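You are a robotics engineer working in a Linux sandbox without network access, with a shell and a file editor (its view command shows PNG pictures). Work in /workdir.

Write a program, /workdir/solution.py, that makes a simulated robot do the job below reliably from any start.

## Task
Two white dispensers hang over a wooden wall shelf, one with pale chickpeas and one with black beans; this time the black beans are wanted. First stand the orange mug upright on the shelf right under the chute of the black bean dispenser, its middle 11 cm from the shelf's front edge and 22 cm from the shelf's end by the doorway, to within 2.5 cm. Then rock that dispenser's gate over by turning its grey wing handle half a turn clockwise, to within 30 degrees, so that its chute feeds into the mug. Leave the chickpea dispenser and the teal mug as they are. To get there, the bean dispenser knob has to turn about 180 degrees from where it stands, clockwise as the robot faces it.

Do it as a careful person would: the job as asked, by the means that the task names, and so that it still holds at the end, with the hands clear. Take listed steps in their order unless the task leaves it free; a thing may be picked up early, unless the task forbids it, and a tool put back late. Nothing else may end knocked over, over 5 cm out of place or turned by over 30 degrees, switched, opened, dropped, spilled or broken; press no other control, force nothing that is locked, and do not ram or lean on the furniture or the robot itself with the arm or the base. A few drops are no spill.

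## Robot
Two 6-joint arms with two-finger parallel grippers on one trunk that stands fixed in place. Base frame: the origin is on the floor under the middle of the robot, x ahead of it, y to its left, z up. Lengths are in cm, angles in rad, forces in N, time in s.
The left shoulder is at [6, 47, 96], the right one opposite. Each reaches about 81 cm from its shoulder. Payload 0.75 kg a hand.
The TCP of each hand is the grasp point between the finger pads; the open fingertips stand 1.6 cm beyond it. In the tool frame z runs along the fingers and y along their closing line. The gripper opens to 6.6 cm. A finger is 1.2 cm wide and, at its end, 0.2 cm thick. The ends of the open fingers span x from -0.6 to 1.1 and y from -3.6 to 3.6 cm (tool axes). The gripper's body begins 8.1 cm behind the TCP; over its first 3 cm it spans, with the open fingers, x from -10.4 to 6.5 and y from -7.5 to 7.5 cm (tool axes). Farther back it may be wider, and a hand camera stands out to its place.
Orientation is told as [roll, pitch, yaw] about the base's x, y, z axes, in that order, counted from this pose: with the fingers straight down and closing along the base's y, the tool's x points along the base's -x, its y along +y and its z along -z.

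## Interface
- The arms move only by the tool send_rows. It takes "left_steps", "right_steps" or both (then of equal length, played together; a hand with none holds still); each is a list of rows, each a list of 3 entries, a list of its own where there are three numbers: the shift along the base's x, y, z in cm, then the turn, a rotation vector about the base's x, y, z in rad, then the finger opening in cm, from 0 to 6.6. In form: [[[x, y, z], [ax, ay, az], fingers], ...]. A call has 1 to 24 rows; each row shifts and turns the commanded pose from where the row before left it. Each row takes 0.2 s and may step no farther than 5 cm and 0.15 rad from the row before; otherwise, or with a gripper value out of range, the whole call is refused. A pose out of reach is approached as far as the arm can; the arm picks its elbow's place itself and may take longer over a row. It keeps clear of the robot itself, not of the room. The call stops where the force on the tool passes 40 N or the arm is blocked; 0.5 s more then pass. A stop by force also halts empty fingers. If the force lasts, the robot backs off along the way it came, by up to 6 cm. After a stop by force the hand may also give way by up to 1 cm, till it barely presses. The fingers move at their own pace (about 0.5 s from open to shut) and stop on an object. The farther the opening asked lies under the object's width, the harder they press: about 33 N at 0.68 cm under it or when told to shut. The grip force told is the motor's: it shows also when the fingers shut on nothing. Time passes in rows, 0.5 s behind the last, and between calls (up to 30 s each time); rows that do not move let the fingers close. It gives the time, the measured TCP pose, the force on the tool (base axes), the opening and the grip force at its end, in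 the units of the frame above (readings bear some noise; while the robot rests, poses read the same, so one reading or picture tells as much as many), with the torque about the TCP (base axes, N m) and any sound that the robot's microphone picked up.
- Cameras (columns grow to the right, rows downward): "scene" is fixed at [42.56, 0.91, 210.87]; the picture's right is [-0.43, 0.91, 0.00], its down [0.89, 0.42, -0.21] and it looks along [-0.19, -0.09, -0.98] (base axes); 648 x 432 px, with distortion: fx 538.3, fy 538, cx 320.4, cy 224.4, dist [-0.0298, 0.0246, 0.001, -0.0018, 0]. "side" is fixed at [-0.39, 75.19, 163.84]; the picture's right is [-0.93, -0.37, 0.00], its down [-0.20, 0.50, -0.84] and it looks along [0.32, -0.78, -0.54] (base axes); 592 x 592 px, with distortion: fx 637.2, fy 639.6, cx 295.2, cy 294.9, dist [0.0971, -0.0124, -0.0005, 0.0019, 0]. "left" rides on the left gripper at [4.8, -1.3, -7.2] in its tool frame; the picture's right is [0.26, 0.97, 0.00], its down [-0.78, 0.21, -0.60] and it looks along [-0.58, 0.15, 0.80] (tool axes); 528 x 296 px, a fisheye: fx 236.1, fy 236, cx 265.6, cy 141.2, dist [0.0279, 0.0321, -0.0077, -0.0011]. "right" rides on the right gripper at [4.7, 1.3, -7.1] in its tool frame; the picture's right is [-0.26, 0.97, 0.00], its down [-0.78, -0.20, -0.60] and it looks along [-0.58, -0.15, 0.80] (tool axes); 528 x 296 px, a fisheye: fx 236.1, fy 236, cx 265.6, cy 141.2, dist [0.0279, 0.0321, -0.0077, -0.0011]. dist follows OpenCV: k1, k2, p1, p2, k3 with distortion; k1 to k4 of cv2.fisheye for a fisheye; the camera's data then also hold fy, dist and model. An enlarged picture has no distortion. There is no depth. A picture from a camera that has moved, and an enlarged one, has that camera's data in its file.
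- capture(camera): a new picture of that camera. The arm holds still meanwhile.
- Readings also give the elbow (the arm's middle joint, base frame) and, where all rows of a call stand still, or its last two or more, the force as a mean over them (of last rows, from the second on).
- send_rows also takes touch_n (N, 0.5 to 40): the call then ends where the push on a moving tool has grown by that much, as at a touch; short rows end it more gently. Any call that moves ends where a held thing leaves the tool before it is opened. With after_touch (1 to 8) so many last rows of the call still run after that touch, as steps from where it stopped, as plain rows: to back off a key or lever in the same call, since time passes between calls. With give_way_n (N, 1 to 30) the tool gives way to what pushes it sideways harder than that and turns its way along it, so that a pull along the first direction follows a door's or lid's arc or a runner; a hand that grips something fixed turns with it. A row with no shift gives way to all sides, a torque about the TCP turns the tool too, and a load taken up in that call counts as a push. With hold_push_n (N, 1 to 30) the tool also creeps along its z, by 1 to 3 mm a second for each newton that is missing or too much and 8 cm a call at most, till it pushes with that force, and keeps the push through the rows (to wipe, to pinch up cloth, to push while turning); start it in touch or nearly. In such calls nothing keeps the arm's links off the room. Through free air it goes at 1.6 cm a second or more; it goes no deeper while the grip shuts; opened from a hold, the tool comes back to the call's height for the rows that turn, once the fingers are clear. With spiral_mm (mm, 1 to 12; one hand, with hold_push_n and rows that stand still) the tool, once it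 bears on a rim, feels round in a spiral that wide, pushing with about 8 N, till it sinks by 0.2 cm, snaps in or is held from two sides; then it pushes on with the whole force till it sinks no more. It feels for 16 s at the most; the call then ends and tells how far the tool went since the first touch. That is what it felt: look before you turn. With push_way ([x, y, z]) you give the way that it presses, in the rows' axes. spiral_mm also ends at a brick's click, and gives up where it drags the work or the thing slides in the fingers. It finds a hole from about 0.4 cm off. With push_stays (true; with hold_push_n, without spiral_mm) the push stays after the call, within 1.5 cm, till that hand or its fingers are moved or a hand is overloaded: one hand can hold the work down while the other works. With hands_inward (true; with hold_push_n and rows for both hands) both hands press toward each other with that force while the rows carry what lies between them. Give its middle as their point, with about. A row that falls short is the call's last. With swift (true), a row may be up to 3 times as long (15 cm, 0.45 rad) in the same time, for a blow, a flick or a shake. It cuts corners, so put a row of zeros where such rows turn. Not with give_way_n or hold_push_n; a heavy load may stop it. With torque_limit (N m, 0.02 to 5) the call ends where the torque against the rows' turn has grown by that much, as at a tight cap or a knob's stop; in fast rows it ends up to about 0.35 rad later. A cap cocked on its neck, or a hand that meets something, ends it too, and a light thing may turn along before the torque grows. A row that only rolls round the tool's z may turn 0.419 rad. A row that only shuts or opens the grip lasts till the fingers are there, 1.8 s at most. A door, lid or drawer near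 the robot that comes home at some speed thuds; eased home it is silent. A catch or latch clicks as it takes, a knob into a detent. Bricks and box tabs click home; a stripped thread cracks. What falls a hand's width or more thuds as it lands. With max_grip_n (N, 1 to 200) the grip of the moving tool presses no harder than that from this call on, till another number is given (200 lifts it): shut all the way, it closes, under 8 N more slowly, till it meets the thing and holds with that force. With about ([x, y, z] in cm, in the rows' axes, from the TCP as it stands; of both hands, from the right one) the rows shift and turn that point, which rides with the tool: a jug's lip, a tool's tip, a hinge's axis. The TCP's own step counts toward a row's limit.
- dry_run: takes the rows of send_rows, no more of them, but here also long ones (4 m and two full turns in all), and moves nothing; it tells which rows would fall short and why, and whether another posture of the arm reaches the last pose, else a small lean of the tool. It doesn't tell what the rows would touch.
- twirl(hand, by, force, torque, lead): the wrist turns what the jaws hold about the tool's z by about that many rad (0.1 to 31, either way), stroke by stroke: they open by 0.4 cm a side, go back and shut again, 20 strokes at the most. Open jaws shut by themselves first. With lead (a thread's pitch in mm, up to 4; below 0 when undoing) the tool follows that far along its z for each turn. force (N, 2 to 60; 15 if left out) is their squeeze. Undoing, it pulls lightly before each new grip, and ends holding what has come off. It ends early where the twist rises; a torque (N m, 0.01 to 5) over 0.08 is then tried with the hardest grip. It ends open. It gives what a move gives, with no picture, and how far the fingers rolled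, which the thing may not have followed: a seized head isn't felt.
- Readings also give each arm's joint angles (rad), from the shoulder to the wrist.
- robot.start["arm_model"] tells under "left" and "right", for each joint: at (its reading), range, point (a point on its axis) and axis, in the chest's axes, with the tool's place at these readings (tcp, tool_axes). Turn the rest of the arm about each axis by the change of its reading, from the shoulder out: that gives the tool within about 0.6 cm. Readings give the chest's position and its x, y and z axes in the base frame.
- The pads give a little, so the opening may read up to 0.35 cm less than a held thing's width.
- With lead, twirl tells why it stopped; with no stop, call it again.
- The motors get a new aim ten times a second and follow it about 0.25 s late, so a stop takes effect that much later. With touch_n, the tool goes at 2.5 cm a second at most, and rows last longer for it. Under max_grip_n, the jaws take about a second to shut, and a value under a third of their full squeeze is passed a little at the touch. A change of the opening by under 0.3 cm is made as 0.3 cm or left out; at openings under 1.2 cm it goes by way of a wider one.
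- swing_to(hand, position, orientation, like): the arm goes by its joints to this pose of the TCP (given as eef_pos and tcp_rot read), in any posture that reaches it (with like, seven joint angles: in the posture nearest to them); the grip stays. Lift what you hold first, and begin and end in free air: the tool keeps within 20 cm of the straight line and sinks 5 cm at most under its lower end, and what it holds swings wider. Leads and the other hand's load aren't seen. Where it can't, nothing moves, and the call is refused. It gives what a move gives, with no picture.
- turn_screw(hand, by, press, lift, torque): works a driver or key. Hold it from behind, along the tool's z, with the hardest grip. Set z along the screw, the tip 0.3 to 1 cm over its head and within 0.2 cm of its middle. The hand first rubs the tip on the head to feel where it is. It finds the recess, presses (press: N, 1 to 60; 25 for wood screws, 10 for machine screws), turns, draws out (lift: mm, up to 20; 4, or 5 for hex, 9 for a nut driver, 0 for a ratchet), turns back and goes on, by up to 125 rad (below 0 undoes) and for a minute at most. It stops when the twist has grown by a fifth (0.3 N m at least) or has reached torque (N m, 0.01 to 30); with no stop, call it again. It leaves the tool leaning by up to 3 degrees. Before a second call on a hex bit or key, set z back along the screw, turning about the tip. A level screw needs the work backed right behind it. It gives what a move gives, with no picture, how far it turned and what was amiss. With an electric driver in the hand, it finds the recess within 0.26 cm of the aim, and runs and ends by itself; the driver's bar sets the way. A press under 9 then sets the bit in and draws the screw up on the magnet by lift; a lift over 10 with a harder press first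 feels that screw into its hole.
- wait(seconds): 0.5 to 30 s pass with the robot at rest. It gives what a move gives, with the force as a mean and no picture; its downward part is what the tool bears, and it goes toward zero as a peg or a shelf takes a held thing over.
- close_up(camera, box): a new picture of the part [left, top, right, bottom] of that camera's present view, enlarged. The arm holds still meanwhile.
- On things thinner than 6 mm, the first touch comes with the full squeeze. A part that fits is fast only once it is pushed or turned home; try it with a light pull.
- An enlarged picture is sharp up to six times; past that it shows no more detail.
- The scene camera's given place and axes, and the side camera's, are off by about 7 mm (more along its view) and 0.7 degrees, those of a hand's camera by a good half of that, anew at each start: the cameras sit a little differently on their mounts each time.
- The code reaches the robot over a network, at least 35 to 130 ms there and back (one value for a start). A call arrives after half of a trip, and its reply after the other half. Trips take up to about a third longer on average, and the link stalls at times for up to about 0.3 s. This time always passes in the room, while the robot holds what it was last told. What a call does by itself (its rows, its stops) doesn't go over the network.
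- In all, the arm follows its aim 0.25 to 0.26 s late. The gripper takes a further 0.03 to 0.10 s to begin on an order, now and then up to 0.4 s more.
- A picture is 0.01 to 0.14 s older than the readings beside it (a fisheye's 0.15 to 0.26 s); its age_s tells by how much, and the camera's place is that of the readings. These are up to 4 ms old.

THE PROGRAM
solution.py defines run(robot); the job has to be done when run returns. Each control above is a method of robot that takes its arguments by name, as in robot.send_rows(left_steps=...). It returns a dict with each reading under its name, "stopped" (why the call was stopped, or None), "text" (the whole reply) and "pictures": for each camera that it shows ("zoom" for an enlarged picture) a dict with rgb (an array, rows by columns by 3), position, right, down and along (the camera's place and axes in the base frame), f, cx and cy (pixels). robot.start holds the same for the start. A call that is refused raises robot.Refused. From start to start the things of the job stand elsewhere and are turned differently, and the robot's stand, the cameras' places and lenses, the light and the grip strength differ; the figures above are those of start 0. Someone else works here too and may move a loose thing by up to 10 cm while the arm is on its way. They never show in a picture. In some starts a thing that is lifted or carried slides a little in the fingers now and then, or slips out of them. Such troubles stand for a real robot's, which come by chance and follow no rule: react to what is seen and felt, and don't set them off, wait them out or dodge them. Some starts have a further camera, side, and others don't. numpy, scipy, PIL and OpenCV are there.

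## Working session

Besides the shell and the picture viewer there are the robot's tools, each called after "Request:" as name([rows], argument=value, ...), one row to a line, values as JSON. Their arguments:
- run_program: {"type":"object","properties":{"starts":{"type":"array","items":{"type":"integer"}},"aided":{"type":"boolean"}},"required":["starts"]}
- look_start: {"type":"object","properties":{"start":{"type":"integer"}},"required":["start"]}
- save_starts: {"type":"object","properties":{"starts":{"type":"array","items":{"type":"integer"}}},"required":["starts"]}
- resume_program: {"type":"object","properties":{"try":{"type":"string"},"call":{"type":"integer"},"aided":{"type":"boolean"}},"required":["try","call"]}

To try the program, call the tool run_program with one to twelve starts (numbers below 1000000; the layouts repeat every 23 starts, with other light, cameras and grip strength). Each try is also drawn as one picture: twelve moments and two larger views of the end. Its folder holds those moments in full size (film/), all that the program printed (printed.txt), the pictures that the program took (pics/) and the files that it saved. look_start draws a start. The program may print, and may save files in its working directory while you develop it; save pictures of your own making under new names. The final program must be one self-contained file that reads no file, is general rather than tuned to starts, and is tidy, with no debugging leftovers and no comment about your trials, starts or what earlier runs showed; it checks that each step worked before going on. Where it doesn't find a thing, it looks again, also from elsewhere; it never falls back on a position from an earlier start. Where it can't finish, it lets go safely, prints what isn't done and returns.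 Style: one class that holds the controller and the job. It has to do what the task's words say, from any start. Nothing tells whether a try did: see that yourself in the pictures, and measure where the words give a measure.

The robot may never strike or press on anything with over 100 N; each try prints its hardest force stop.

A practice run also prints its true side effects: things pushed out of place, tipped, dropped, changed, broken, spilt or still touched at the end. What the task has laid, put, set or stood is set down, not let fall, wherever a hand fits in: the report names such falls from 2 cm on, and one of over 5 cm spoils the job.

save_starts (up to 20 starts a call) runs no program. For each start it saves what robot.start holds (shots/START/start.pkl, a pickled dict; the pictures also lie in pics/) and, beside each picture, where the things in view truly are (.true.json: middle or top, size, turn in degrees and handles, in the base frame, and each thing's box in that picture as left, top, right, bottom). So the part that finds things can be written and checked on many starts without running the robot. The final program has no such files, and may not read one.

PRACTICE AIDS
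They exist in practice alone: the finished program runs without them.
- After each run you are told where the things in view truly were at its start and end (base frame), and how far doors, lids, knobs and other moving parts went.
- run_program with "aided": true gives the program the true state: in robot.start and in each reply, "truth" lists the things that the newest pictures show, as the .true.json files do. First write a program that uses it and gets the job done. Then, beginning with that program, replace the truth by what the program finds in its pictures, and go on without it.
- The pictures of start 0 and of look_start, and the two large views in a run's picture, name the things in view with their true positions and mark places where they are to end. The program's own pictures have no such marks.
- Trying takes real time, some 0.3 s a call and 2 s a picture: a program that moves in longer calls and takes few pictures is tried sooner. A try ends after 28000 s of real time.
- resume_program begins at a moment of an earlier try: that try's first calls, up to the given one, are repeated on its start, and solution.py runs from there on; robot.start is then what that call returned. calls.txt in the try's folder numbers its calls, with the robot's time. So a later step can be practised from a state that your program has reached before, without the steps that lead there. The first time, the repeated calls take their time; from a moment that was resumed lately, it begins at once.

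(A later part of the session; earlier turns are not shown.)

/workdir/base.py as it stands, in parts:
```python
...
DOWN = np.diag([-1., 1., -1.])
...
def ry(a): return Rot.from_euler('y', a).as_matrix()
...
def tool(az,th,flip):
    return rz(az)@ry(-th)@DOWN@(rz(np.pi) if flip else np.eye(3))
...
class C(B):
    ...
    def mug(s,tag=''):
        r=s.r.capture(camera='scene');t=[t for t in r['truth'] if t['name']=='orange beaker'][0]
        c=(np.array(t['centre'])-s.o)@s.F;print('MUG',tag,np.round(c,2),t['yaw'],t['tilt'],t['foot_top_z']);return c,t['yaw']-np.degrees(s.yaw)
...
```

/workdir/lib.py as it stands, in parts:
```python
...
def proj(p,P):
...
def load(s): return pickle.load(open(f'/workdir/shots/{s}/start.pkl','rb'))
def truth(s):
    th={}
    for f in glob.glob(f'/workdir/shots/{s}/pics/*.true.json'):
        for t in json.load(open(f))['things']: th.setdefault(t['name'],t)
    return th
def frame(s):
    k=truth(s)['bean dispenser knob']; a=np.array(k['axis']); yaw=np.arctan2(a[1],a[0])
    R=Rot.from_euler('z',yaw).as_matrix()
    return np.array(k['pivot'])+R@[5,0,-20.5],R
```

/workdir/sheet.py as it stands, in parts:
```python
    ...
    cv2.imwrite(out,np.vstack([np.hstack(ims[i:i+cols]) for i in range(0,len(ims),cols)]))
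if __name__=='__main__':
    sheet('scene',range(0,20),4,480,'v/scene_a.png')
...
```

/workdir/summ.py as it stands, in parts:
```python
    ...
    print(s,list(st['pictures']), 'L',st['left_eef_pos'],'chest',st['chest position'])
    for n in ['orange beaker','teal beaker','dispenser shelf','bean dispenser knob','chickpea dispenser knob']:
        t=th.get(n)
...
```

View /workdir/v/a.png

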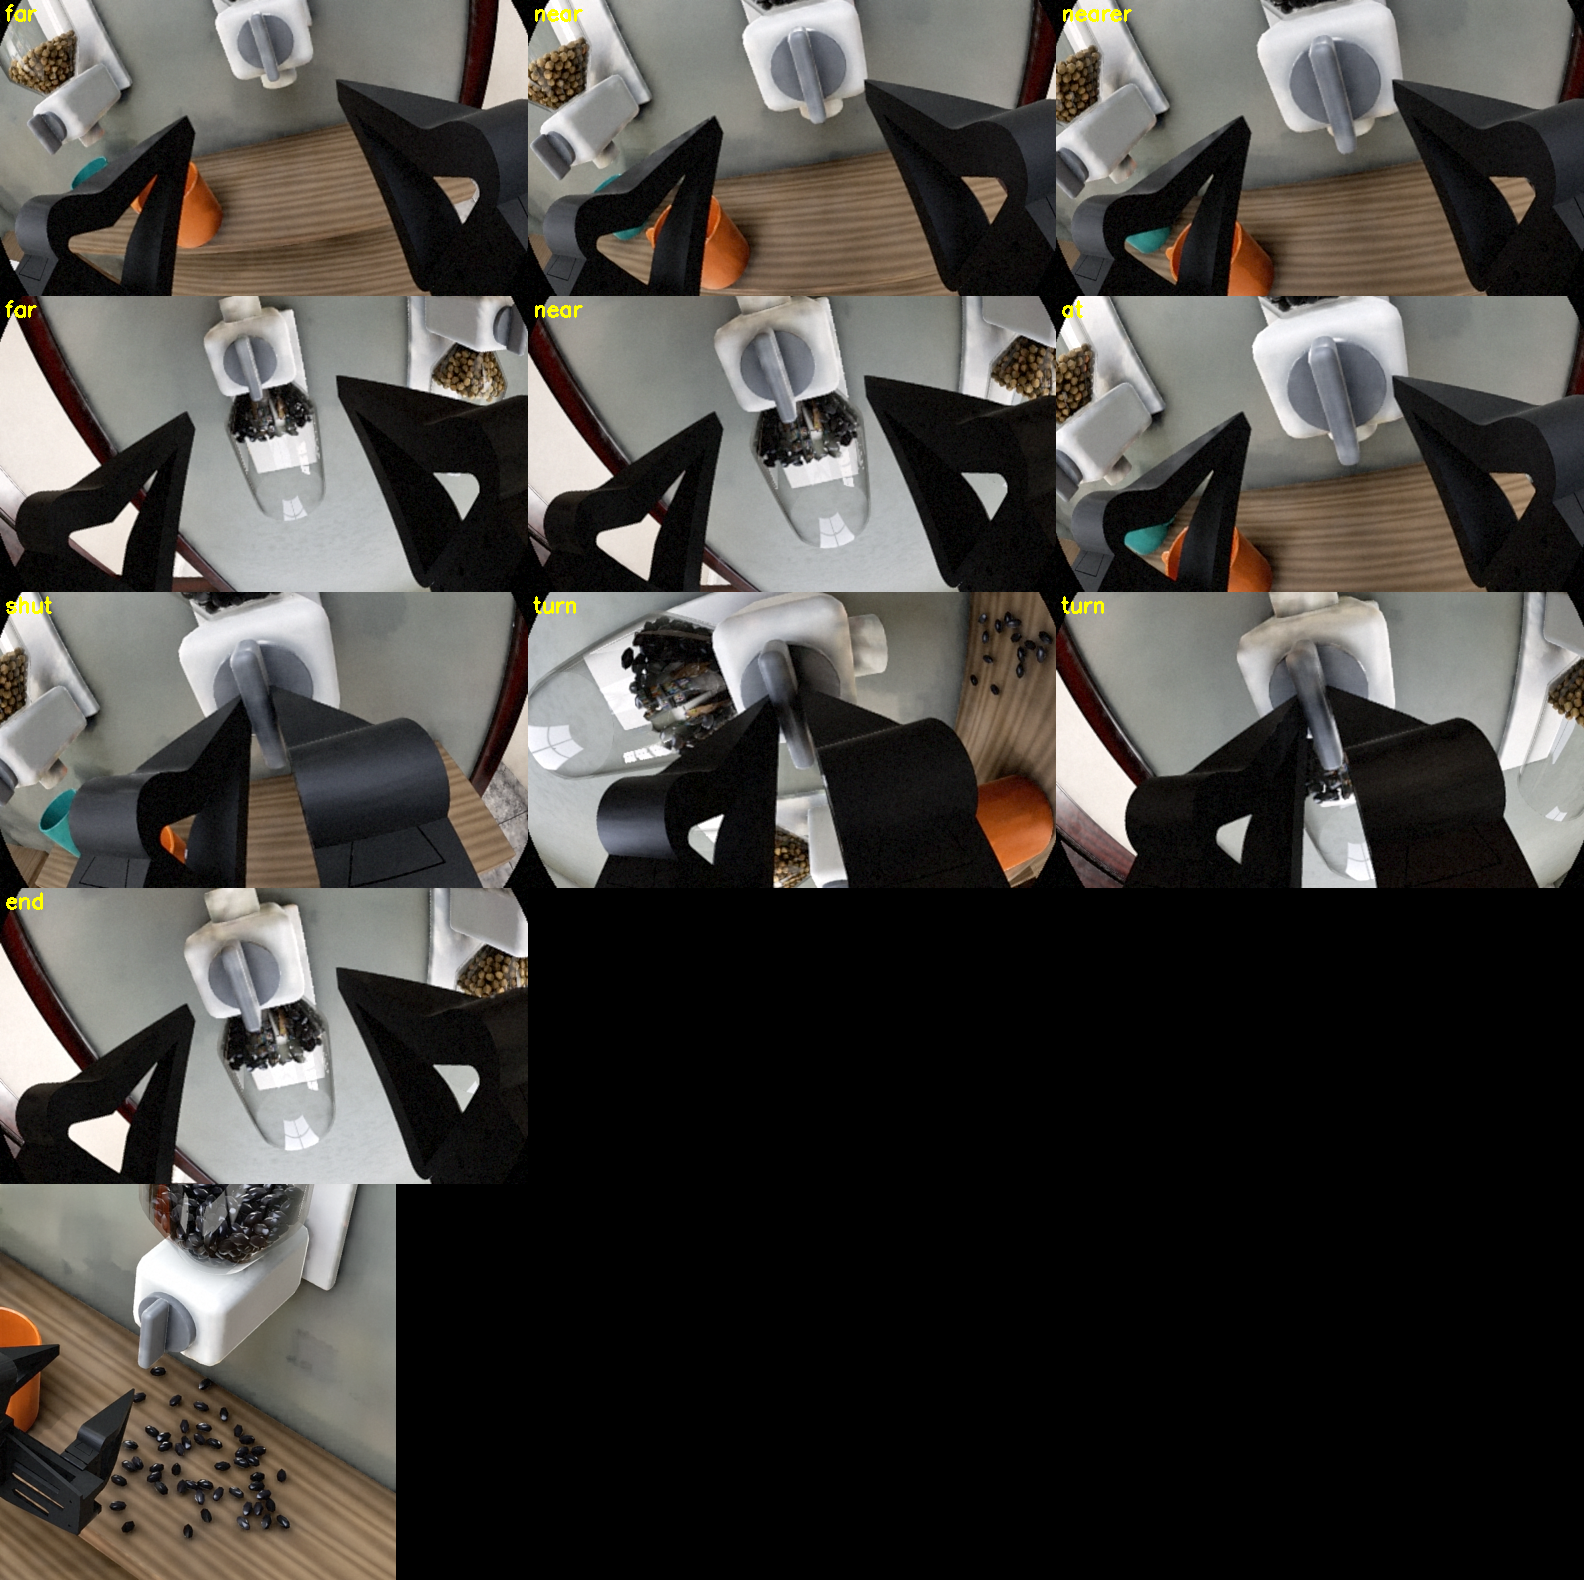

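```bash
cd /workdir; cat > plan0.py <<'E'
import numpy as np,sys,time
from lib import frame,truth
from base import rz,ry,DOWN,tool
LO=np.array([-3.05,-1.81,.035,-3.05,-1.83,-3.05]);HI=np.array([3.05,1.22,3.1,3.05,2.19,3.05])
def ik(sg,p,R):
    S=np.array([6,-47*sg,96.]);W=p-20*R[...,2]-S
    a=np.arctan2(W[...,1],W[...,0]);r=np.hypot(W[...,0],W[...,1]);D=np.hypot(r,W[...,2])
    L1,L2=30.594,30.0;e=np.arctan2(W[...,2],r)
    up=e+np.arccos(np.clip((L1*L1+D*D-L2*L2)/(2*L1*D),-1,1));fo=e-np.arccos(np.clip((L2*L2+D*D-L1*L1)/(2*L2*D),-1,1))
    q1=np.pi/2-up-0.1964;q3=-fo-q1+np.pi/2
    ca,sa,cf,sf=np.cos(a),np.sin(a),np.cos(fo),np.sin(fo)
    A=np.stack([np.stack([ca*cf,sa*cf,sf],-1),np.stack([-sa,ca,0*a],-1),np.stack([-ca*sf,-sa*sf,cf],-1)],-2)
    M=A@R@(ry(-np.pi/2)@DOWN).T
    q5=np.arccos(np.clip(M[...,0,0],-1,1));q4=np.arctan2(M[...,1,0],-M[...,2,0]);q6=np.arctan2(M[...,0,1],M[...,0,2])
    el=S+L1*np.stack([ca*np.cos(up),sa*np.cos(up),np.sin(up)],-1)
    return np.stack([a*sg,q1,q3,sg*q4,q5,sg*q6],-1),D,el,W+S
def grid(x,y,z): return np.array(np.meshgrid(x,y,z)).reshape(3,-1).T
def handpts(w):
    P=[grid([-.35,.85],[-w/2-.2,w/2+.2],[1.6]),grid([-1.5,1.8],[-w/2-1.7,w/2+1.7],[-2]),grid([-2.9,0,2.9],[-w/2-2.9,w/2+2.9],[-5.6]),
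       grid([-1.8,1.8],np.linspace(-7.8,7.8,7),[-8]),grid([-2.8,2.8],np.linspace(-7.8,7.8,7),[-10.4]),
       grid([-6.3],[-2.1,2.1],[-11.5]),grid([-10.3],[-2.1,0,2.1],[-9.9]),grid([-11.4],[-2.1,2.1],[-12.5]),grid([-7.2],[-2.1,2.1],[-14.5])]
    S=np.vstack(P);S=np.c_[S,np.zeros(len(S))]
    return np.vstack([S,[[0,0,-13,3.6],[0,0,-16.5,4],[0,0,-20,4]]])
def sbox(p,c,h):
    d=np.abs(p-c)-h;return np.linalg.norm(np.maximum(d,0),axis=-1)+np.minimum(d.max(-1),0)
def scyl(p,c,r,z0,z1):
    a=np.hypot(p[...,0]-c[0],p[...,1]-c[1])-r;b=np.abs(p[...,2]-(z0+z1)/2)-(z1-z0)/2
    return np.hypot(np.maximum(a,0),np.maximum(b,0))+np.minimum(np.maximum(a,b),0)
def room(p,teal):
    f=p.copy();f[...,1]=np.where(p[...,1]>15,p[...,1]-30,p[...,1])
    d=[sbox(p,[-1,14,-1],[10,36,1]),9-p[...,0],sbox(f,[2,0,20.5],[6.4,3.4,2.9])-.6,scyl(f,[0,0],1.9,14,18),sbox(f,[-6.5,0,20.5],[1.5,.6,2.7]),sbox(f,[-5.4,0,20.5],[.4,2,2]),scyl(f,[0,0],6.3,26,45),sbox(f,[8,0,32],[.7,6,14.5]),
       scyl(p,teal,4.4,0,8.5),scyl(p,np.array(teal)+[2.2,-6.1],1.9,1.5,7.5)]
    return np.min(d,0)
def dirv(a): return np.stack([np.cos(a),np.sin(a),0*a],-1)
AZ=np.radians(np.arange(-120,121,15))
def options(o,F,teal,kinds,spots,yaw0):
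    # rows: spot, yaw index(-1 any), az index, kind, arm
    out={}
    for kind,(name,th,fl,rad,z,arg) in enumerate(kinds):
        R=np.array([tool(a,np.radians(th),fl) for a in AZ])
        if name=='rim': off=(rad*dirv(AZ+arg*np.pi/2))[None]
        else: off=np.repeat((rad*dirv(yaw0+np.radians(15)*np.arange(24)))[:,None],len(AZ),1)
        P=np.c_[spots,np.full(len(spots),z)][:,None,None]+off[None]
        for sg in (1,-1):
            H=np.vstack([handpts(3),[5.3,1.4*sg,-8.7,1.3]])
            c=np.full(P.shape[:-1],9.);Rb=np.broadcast_to(R,P.shape[:-1]+(3,3))
            for d in (0*R[...,2],0*R[...,2]+[0,0,1.],-4*R[...,2]):
                q,D,el,W=ik(sg,o+(P+d)@F.T,F@Rb)
                ok=(D<59.6)&(q>LO+.12).all(-1)&(q<HI-.12).all(-1)&(q[...,4]>.12)
                c[~ok]=-9
                m=c>0
                pts=(P+d)[m][:,None]+np.einsum('nij,kj->nki',Rb[m],H[:,:3])
                c[m]=np.minimum(c[m],(room(pts,teal)-H[:,3]).min(-1))
            c=np.broadcast_to(c,(len(spots),24,len(AZ))).copy()
            yaw=yaw0+np.radians(15)*np.arange(24)[:,None]
            w=lambda x:np.degrees(np.abs((x+np.pi)%(2*np.pi)-np.pi))
            if name=='rim': c[:,w(yaw-AZ-arg*np.pi/2)<40]=-9
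            else: c[:,(w(yaw+np.pi-AZ)>arg[1]+1)|(w(yaw+np.pi-AZ)<arg[0]-1)]=-9
            out[kind,sg]=(c,np.sign(q[...,5]))
    return out
def plan(o,F,mug,teal,kinds,yaw0=np.pi/2,depth=3):
    spots=np.array([mug,[0,0]]+[[u,v] for u in (-6.5,-2) for v in (-4,0,4,8,12,16)],float)
    O=options(o,F,teal,kinds,spots,yaw0);n=len(spots)
    val=np.full((n,24),-9.);val[0,0]=9;how={(0,0):[]};res=[]
    for d in range(depth):
        nv=val.copy();nh=dict(how)
        for (kind,sg),(c,s6) in O.items():
            for k in range(24):
                a=np.arange(len(AZ));y=(a+k)%24
                cc=c[:,y,a];m=np.minimum(cc,val[:,y]);i,j=np.unravel_index(m.argmax(),m.shape)
                if m[i,j]<=0: continue
                t=np.minimum(cc,m[i,j])-.002*np.abs(a-j)
                for ii,jj in zip(*np.nonzero(t>nv[:,y]+.01)):
                    if ii==0: continue
                    nv[ii,y[jj]]=t[ii,jj];nh[ii,y[jj]]=how[i,y[j]]+[f"{'R' if sg>0 else 'L'}{kinds[kind][0]}{kinds[kind][1]}/{kinds[kind][5] if kinds[kind][0]=='rim' else (k*15+90-120*-1-180+180)%360-180} {j*15-120}>{jj*15-120}@{spots[ii].tolist()}"]
        val,how=nv,nh;y=val[1].argmax();res.append((round(val[1,y],1),how.get((1,y))))
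    return res
if __name__=='__main__':
    rim=[('rim',45,1,4.2,8.3,1),('rim',45,1,4.2,8.3,-1)]
    sets={'rim':rim,'rim+inplane':rim+[('h',50,1,7.6,5.6,(0,30))],'handle':[('h',55,1,7.7,5,(0,105)),('h',68,0,7.7,4.9,(0,105))],'all':rim+[('h',55,1,7.7,5,(0,105)),('h',68,0,7.7,4.9,(0,105))]}
    for s in range(23):
        o,F=frame(s);t=truth(s);g=lambda n:((np.array(t[n]['centre'])-o)@F)[:2] if n in t else np.array([0.2,{11:22,15:33,12:36,16:24}[s]])
        line=f'{s} {np.round(g("orange beaker"),1)}'
        for k,v in sets.items():
            r=plan(o,F,g('orange beaker'),g('teal beaker'),v);line+=f' | {k} {[float(x[0]) for x in r]}'
        print(line,flush=True)
E
time python3 plan0.py
```

```text
0 [-7.8 12.8] | rim [-0.1, -0.1, -0.1] | rim+inplane [0.8, 4.3, 4.3] | handle [3.8, 3.8, 3.8] | all [3.8, 3.8, 3.8]
1 [-5.7 16.5] | rim [-2.3, -0.1, -0.1] | rim+inplane [-2.3, 4.3, 4.3] | handle [2.6, 3.6, 3.6] | all [2.6, 3.8, 3.8]
2 [-2.9 20.9] | rim [-0.1, -0.1, -0.1] | rim+inplane [-0.1, 2.3, 3.6] | handle [1.2, 1.2, 1.2] | all [1.2, 3.5, 3.8]
3 [-2.   8.9] | rim [-9.0, -0.1, -0.1] | rim+inplane [-9.0, 4.3, 4.3] | handle [3.0, 3.8, 3.8] | all [3.0, 3.8, 3.8]
4 [-5.8 19.2] | rim [-9.0, -0.1, -0.1] | rim+inplane [0.2, 3.6, 4.3] | handle [2.4, 3.5, 3.5] | all [2.4, 3.8, 3.8]
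5 [-1.4 19. ] | rim [-0.1, -0.1, -0.1] | rim+inplane [-0.1, 2.4, 4.1] | handle [1.1, 1.1, 1.1] | all [1.1, 3.6, 3.8]
6 [-1.4 20.3] | rim [-0.2, -0.2, -0.2] | rim+inplane [-0.2, 2.3, 3.4] | handle [0.7, 0.7, 0.7] | all [0.7, 3.3, 3.8]
7 [ 0.6 17. ] | rim [-2.0, -0.1, -0.1] | rim+inplane [-2.0, 1.1, 1.8] | handle [-9.0, 0.3, 0.3] | all [-2.0, 1.8, 1.8]
8 [-7.4 18.2] | rim [-0.1, -0.1, -0.1] | rim+inplane [0.2, 4.1, 4.3] | handle [2.2, 3.8, 3.8] | all [2.2, 3.8, 3.8]
9 [-7.1 17.3] | rim [-0.2, -0.1, -0.1] | rim+inplane [-0.2, 4.3, 4.3] | handle [3.3, 3.8, 3.8] | all [3.3, 3.8, 3.8]
10 [3.5 8.3] | rim [-9.0, -0.1, -0.1] | rim+inplane [-9.0, 2.3, 2.3] | handle [1.9, 1.9, 1.9] | all [1.9, 2.3, 2.3]
11 [-8.   4.6] | rim [-9.0, -9.0, -9.0] | rim+inplane [-9.0, -9.0, -9.0] | handle [3.0, 3.8, 3.8] | all [3.0, 3.8, 3.8]
12 [2.8 9.8] | rim [-9.0, -9.0, -9.0] | rim+inplane [-9.0, -9.0, -9.0] | handle [1.9, 2.2, 2.2] | all [1.9, 2.2, 2.2]
13 [-5.3 18.3] | rim [-9.0, -0.1, -0.1] | rim+inplane [-9.0, 3.8, 4.3] | handle [2.2, 3.5, 3.5] | all [2.2, 3.8, 3.8]
14 [ 0.7 20.1] | rim [-0.2, -0.1, -0.1] | rim+inplane [-0.2, 2.3, 2.4] | handle [-9.0, -9.0, -9.0] | all [-0.2, 2.4, 2.4]
15 [-2.7  7.9] | rim [-9.0, -9.0, -9.0] | rim+inplane [-9.0, -9.0, -9.0] | handle [-9.0, -9.0, -9.0] | all [-9.0, -9.0, -9.0]
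16 [-8.2 -3. ] | rim [-0.1, -0.1, -0.1] | rim+inplane [4.3, 4.3, 4.3] | handle [3.4, 3.8, 3.8] | all [3.4, 3.8, 3.8]
17 [-4.8 13.6] | rim [-0.1, -0.1, -0.1] | rim+inplane [-0.1, 4.3, 4.3] | handle [3.0, 3.8, 3.8] | all [3.0, 3.8, 3.8]
18 [ 3.1 19.4] | rim [-0.1, -0.1, -0.1] | rim+inplane [-0.1, 1.1, 1.1] | handle [-9.0, -9.0, -9.0] | all [-0.1, 1.1, 1.1]
19 [-1.9 15.1] | rim [-9.0, -0.1, -0.1] | rim+inplane [-9.0, 4.3, 4.3] | handle [1.9, 2.7, 2.7] | all [1.9, 3.8, 3.8]
20 [-3. 18.] | rim [-9.0, -0.1, -0.1] | rim+inplane [-9.0, 2.5, 4.0] | handle [1.9, 2.2, 2.2] | all [1.9, 3.8, 3.8]
21 [-2.7 17.5] | rim [-9.0, -0.1, -0.1] | rim+inplane [-9.0, 2.9, 4.3] | handle [1.9, 2.1, 2.1] | all [1.9, 3.8, 3.8]
22 [-5.7 16.2] | rim [-9.0, -0.1, -0.1] | rim+inplane [-9.0, 4.3, 4.3] | handle [3.1, 3.8, 3.8] | all [3.1, 3.8, 3.8]
real	0m53.297s
user	0m50.721s
sys	0m1.460s
```

```bash
cd /workdir; cat > col.py <<'E'
from lib import *
A={}
def samp(p,P):
    q=np.round(proj(p,P)).astype(int);h,w=p['rgb'].shape[:2]
    q=q[(q[:,0]>2)&(q[:,0]<w-2)&(q[:,1]>2)&(q[:,1]<h-2)]
    return cv2.blur(p['rgb'],(2,2))[q[:,1],q[:,0]].astype(float)
rng=np.random.default_rng(0)
for s in range(40):
    st=load(s);o,R=frame(s);t=truth(s)
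    for c in('scene','side'):
        p=st['pictures'][c]
        reg={'orange':np.array(t['orange beaker']['centre'])+rng.uniform(-2,2,(60,3)),'wood':o+rng.uniform([-9,-19,0],[-2,-10,0],(60,3))@R.T,'wall':o+rng.uniform([9,-22,5],[9,-12,25],(60,3))@R.T}
        if 'teal beaker' in t: reg['teal']=np.array(t['teal beaker']['centre'])+rng.uniform(-2,2,(60,3))
        for k,P in reg.items():
            x=samp(p,P)
            if len(x)>20: A.setdefault(k,[]).append(np.median(x,0))
for k,v in A.items():
    v=np.array(v);r,g,b=v.T
    f=lambda x:np.round(np.percentile(x,[0,5,15,50,85,95,100]),2)
    print(k,len(v),'\n  lum',f(v.mean(1)),'\n  r-g',f((r-g)/(r+g+10)),'\n  g-b',f((g-b)/(g+b+10)),'\n  r-b',f((r-b)/(r+b+10)))
E
python3 col.py
```

```text
orange 80 
  lum [ 8.67 11.48 16.95 34.25 54.25 75.41 96.  ] 
  r-g [0.4  0.44 0.47 0.53 0.64 0.69 0.73] 
  g-b [0.   0.12 0.22 0.46 0.61 0.65 0.66] 
  r-b [0.59 0.67 0.73 0.82 0.85 0.86 0.87]
wood 80 
  lum [ 14.5   36.29  46.14  65.42  83.32  90.9  104.67] 
  r-g [-0.02  0.08  0.1   0.13  0.16  0.17  0.2 ] 
  g-b [0.01 0.12 0.15 0.19 0.23 0.25 0.27] 
  r-b [-0.01  0.21  0.26  0.32  0.37  0.39  0.43]
wall 80 
  lum [ 11.67  39.77  50.35  72.5   94.77 106.86 109.17] 
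  r-g [-0.05 -0.04 -0.02 -0.    0.02  0.04  0.12] 
  g-b [-0.02  0.01  0.02  0.07  0.09  0.11  0.13] 
  r-b [-0.06 -0.01  0.01  0.06  0.11  0.14  0.19]
teal 63 
  lum [  3.5    6.57  15.    30.83  52.6  128.53 178.17] 
  r-g [-0.67 -0.63 -0.58 -0.33  0.02  0.16  0.2 ] 
  g-b [-0.03 -0.01  0.    0.05  0.14  0.28  0.38] 
  r-b [-0.67 -0.6  -0.55 -0.31  0.1   0.42  0.51]
```

```bash
cd /workdir; ls; ls runs; cat lib.py; cat base.py
```

```text
ba.py
base.py
col.py
e1.py
e2.py
e3.py
lib.py
ov.py
pics
plan0.py
runs
sheet.py
shots
solution.py
start0
summ.py
v
vlog.py
vpics.py
wire.py
002_start1
004_start0
004_start15
004_start17
005_start15
006_start15
007_start15
008_start1
009_start9
010_start8
import numpy as np, cv2, pickle, json, glob
from scipy.spatial.transform import Rotation as Rot
def proj(p,P):
    P=np.asarray(P,float); R=np.array([p['right'],p['down'],p['along']],float)
    q=(P-np.array(p['position']))@R.T
    fy=p.get('fy',p['f']); d=p.get('dist'); m=p.get('model')
    if m=='fisheye':
        r=np.hypot(q[...,0],q[...,1]); t=np.arctan2(r,q[...,2]); t2=t*t
        k=t*(1+d[0]*t2+d[1]*t2**2+d[2]*t2**3+d[3]*t2**4)/np.maximum(r,1e-9)
        x,y=q[...,0]*k,q[...,1]*k
    else:
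        x,y=q[...,0]/q[...,2],q[...,1]/q[...,2]
        if d is not None:
            r2=x*x+y*y;k=1+d[0]*r2+d[1]*r2*r2+d[4]*r2**3
            x,y=x*k+2*d[2]*x*y+d[3]*(r2+2*x*x),y*k+d[2]*(r2+2*y*y)+2*d[3]*x*y
    return np.stack([p['f']*x+p['cx'],fy*y+p['cy']],-1)
def load(s): return pickle.load(open(f'/workdir/shots/{s}/start.pkl','rb'))
def truth(s):
    th={}
    for f in glob.glob(f'/workdir/shots/{s}/pics/*.true.json'):
        for t in json.load(open(f))['things']: th.setdefault(t['name'],t)
    return th
def frame(s):
    k=truth(s)['bean dispenser knob']; a=np.array(k['axis']); yaw=np.arctan2(a[1],a[0])
    R=Rot.from_euler('z',yaw).as_matrix()
    return np.array(k['pivot'])+R@[5,0,-20.5],R
import pickle
import numpy as np
from scipy.spatial.transform import Rotation as Rot
DOWN = np.diag([-1., 1., -1.])
def rz(a): return Rot.from_euler('z', a).as_matrix()
def ry(a): return Rot.from_euler('y', a).as_matrix()
def rx(a): return Rot.from_euler('x', a).as_matrix()
def proj(p,P):
    R=np.array([p['right'],p['down'],p['along']]);q=(np.array(P)-p['position'])@R.T
    return np.array([p['f']*q[0]/q[2]+p['cx'],p['f']*q[1]/q[2]+p['cy']]),p['f']/q[2]
def tool(az,th,flip):
    return rz(az)@ry(-th)@DOWN@(rz(np.pi) if flip else np.eye(3))
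def ik(hand,p,R):
    sg=1 if hand=='right' else -1
    S=np.array([6,-47*sg,96.]);W=p-20*R[:,2]-S
    a=np.arctan2(W[1],W[0]);r=np.hypot(W[0],W[1]);D=np.hypot(r,W[2])
    L1,L2=30.594,30.0
    if D>L1+L2: return []
    up=np.arctan2(W[2],r)+np.arccos((L1*L1+D*D-L2*L2)/(2*L1*D))
    fo=np.arctan2(W[2],r)-np.arccos((L2*L2+D*D-L1*L1)/(2*L2*D))
    q1=np.pi/2-up-0.1964;q3=-fo-q1+np.pi/2
    M=(rz(a)@ry(-fo)).T@R@(ry(-np.pi/2)@DOWN).T
    e=Rot.from_matrix(M).as_euler('XYX')
    w=lambda x:(x+np.pi)%(2*np.pi)-np.pi
    return [np.array([a*sg,q1,0,q3,sg*w(e[0]+k*np.pi),e[1]*(1-2*k),sg*w(e[2]+k*np.pi)]) for k in (0,1)]
class B:
    def __init__(s,robot):
        s.r=robot;s.last=robot.start;s.log=[];s.grip={'left':6.6,'right':6.6}
    def pose(s,h): return np.array(s.last[h+'_eef_pos']),Rot.from_euler('xyz',s.last[h+'_tcp_rot']).as_matrix()@DOWN
    def show(s,h,tag=''):
        r=s.last;print(tag,'t',r['time'],r['stopped'],r[h+'_eef_pos'],r[h+'_tcp_rot'],'F',r[h+'_contact_force'],'w',r[h+'_grip_width'],r[h+'_grasp_force'],'q',r[h+'_joint angles'])
    def rows(s,h,rows,**k):
        for i in range(0,len(rows),24):
            s.last=s.r.send_rows(**{h+'_steps':rows[i:i+24]},**k)
            if s.last['stopped']: print('STOP',s.last['stopped']);break
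    def rel(s,h,d,rv=(0,0,0),step=3,**k):
        d=np.array(d,float);rv=np.array(rv,float)
        n=int(max(1,np.ceil(np.linalg.norm(d)/step),np.ceil(np.linalg.norm(rv)/.14)))
        s.rows(h,[[(d/n).tolist(),(rv/n).tolist(),s.grip[h]]]*n,**k)
    def move(s,h,p,R,step=3,**k):
        p0,R0=s.pose(h);s.rel(h,p-p0,Rot.from_matrix(R@R0.T).as_rotvec(),step,**k);s.err(h,p,R)
    def err(s,h,p,R):
        p1,R1=s.pose(h);print('   err',np.round(p1-p,2),np.round(np.degrees(Rot.from_matrix(R1@R.T).as_rotvec()),1),'F',s.last[h+'_contact_force'])
    def swing(s,h,p,R,like=None):
        k={} if like is None else {'like':[float(x) for x in like]}
        s.last=s.r.swing_to(hand=h,position=list(map(float,p)),orientation=Rot.from_matrix(R@DOWN.T).as_euler('xyz').tolist(),**k);s.err(h,p,R)
    def fingers(s,h,w,**k):
        s.grip[h]=w;s.rows(h,[[[0,0,0],[0,0,0],w]],**k)
    def snap(s,cam,tag=''):
        r=s.r.capture(camera=cam);s.log.append((tag,r['pictures'][cam],{k:v for k,v in s.last.items() if k!='pictures'},r.get('truth')));return r['pictures'][cam]
    def zoom(s,cam,P,r,tag=''):
        p=s.r.start['pictures'][cam];c,k=proj(p,P);h,w=p['rgb'].shape[:2]
        box=[int(max(0,c[0]-r*k)),int(max(0,c[1]-r*k)),int(min(w,c[0]+r*k)),int(min(h,c[1]+r*k))]
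        z=s.r.close_up(camera=cam,box=box);s.log.append((tag,z['pictures']['zoom'],{k:v for k,v in s.last.items() if k!='pictures'},z.get('truth')))
    def save(s): pickle.dump(s.log,open('log.pkl','wb'))
def fk(hand,q):
    sg=1 if hand=='right' else -1
    A=rz(sg*q[0]);fo=q[1]+q[3]-np.pi/2
    W=np.array([6,-47*sg,96.])+A@(ry(q[1]+.1964)@[0,0,30.594]+ry(fo)@[30,0,0])
    R=A@ry(fo)@rx(sg*q[4])@ry(q[5])@rx(sg*q[6])@ry(-np.pi/2)@DOWN
    return W+20*R[:,2],R
LO=np.array([-3.05,-1.81,-1,.035,-3.05,-1.83,-3.05]);HI=np.array([3.05,1.22,1,3.1,3.05,2.19,3.05])
class C(B):
    def __init__(s,robot):
        B.__init__(s,robot);s.cmd={h:s.pose(h) for h in s.grip};s.jl=[]
        th={t['name']:t for t in robot.start['truth']};s.th=th
        k=th['bean dispenser knob'];s.yaw=np.arctan2(k['axis'][1],k['axis'][0]);s.F=rz(s.yaw);s.o=np.array(k['pivot'])+s.F@[5,0,-20.5]
    def W(s,*p): return s.o+s.F@np.array(p,float)
    def T(s,az,th,flip): return tool(s.yaw+np.radians(az),np.radians(th),flip)
    def q(s,h): return np.array(s.last[h+'_joint angles'])
    def near(s,h,p,R,q=None):
        q=s.q(h) if q is None else q
        return min(ik(h,p,R),key=lambda x:abs(x-q).sum())
    def jump(s,h,p,R):
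        sol=[x for x in ik(h,p,R) if (x>LO).all() and (x<HI).all()]
        like=min(sol,key=lambda x:abs(x-s.q(h)).sum())
        s.swing(h,p,R,like);s.cmd[h]=(p,R);s.note(h)
    def note(s,h):
        qc=s.near(h,*s.cmd[h]);s.jl.append((h,qc,s.q(h),s.last[h+'_contact_force']))
    def to(s,h,p,R,step=2,**k):
        p0,R0=s.cmd[h];s.rel(h,p-p0,Rot.from_matrix(R@R0.T).as_rotvec(),step,**k);s.cmd[h]=(p,R);s.note(h)
    def go(s,h,p,R,n=3,step=2,keep=True):
        for i in range(n):
            p1,R1=s.pose(h);p0,R0=s.cmd[h]
            s.to(h,p0+p-p1,R@R1.T@R0,step)
            if np.linalg.norm(s.pose(h)[0]-p)<.12:break
        print('  n',i+1,end='');s.err(h,p,R)
    def mug(s,tag=''):
        r=s.r.capture(camera='scene');t=[t for t in r['truth'] if t['name']=='orange beaker'][0]
        c=(np.array(t['centre'])-s.o)@s.F;print('MUG',tag,np.round(c,2),t['yaw'],t['tilt'],t['foot_top_z']);return c,t['yaw']-np.degrees(s.yaw)
    def save(s): pickle.dump(s.log,open('log.pkl','wb'));pickle.dump(s.jl,open('jl.pkl','wb'))
def dirv(a): return np.array([np.cos(np.radians(a)),np.sin(np.radians(a)),0])
```

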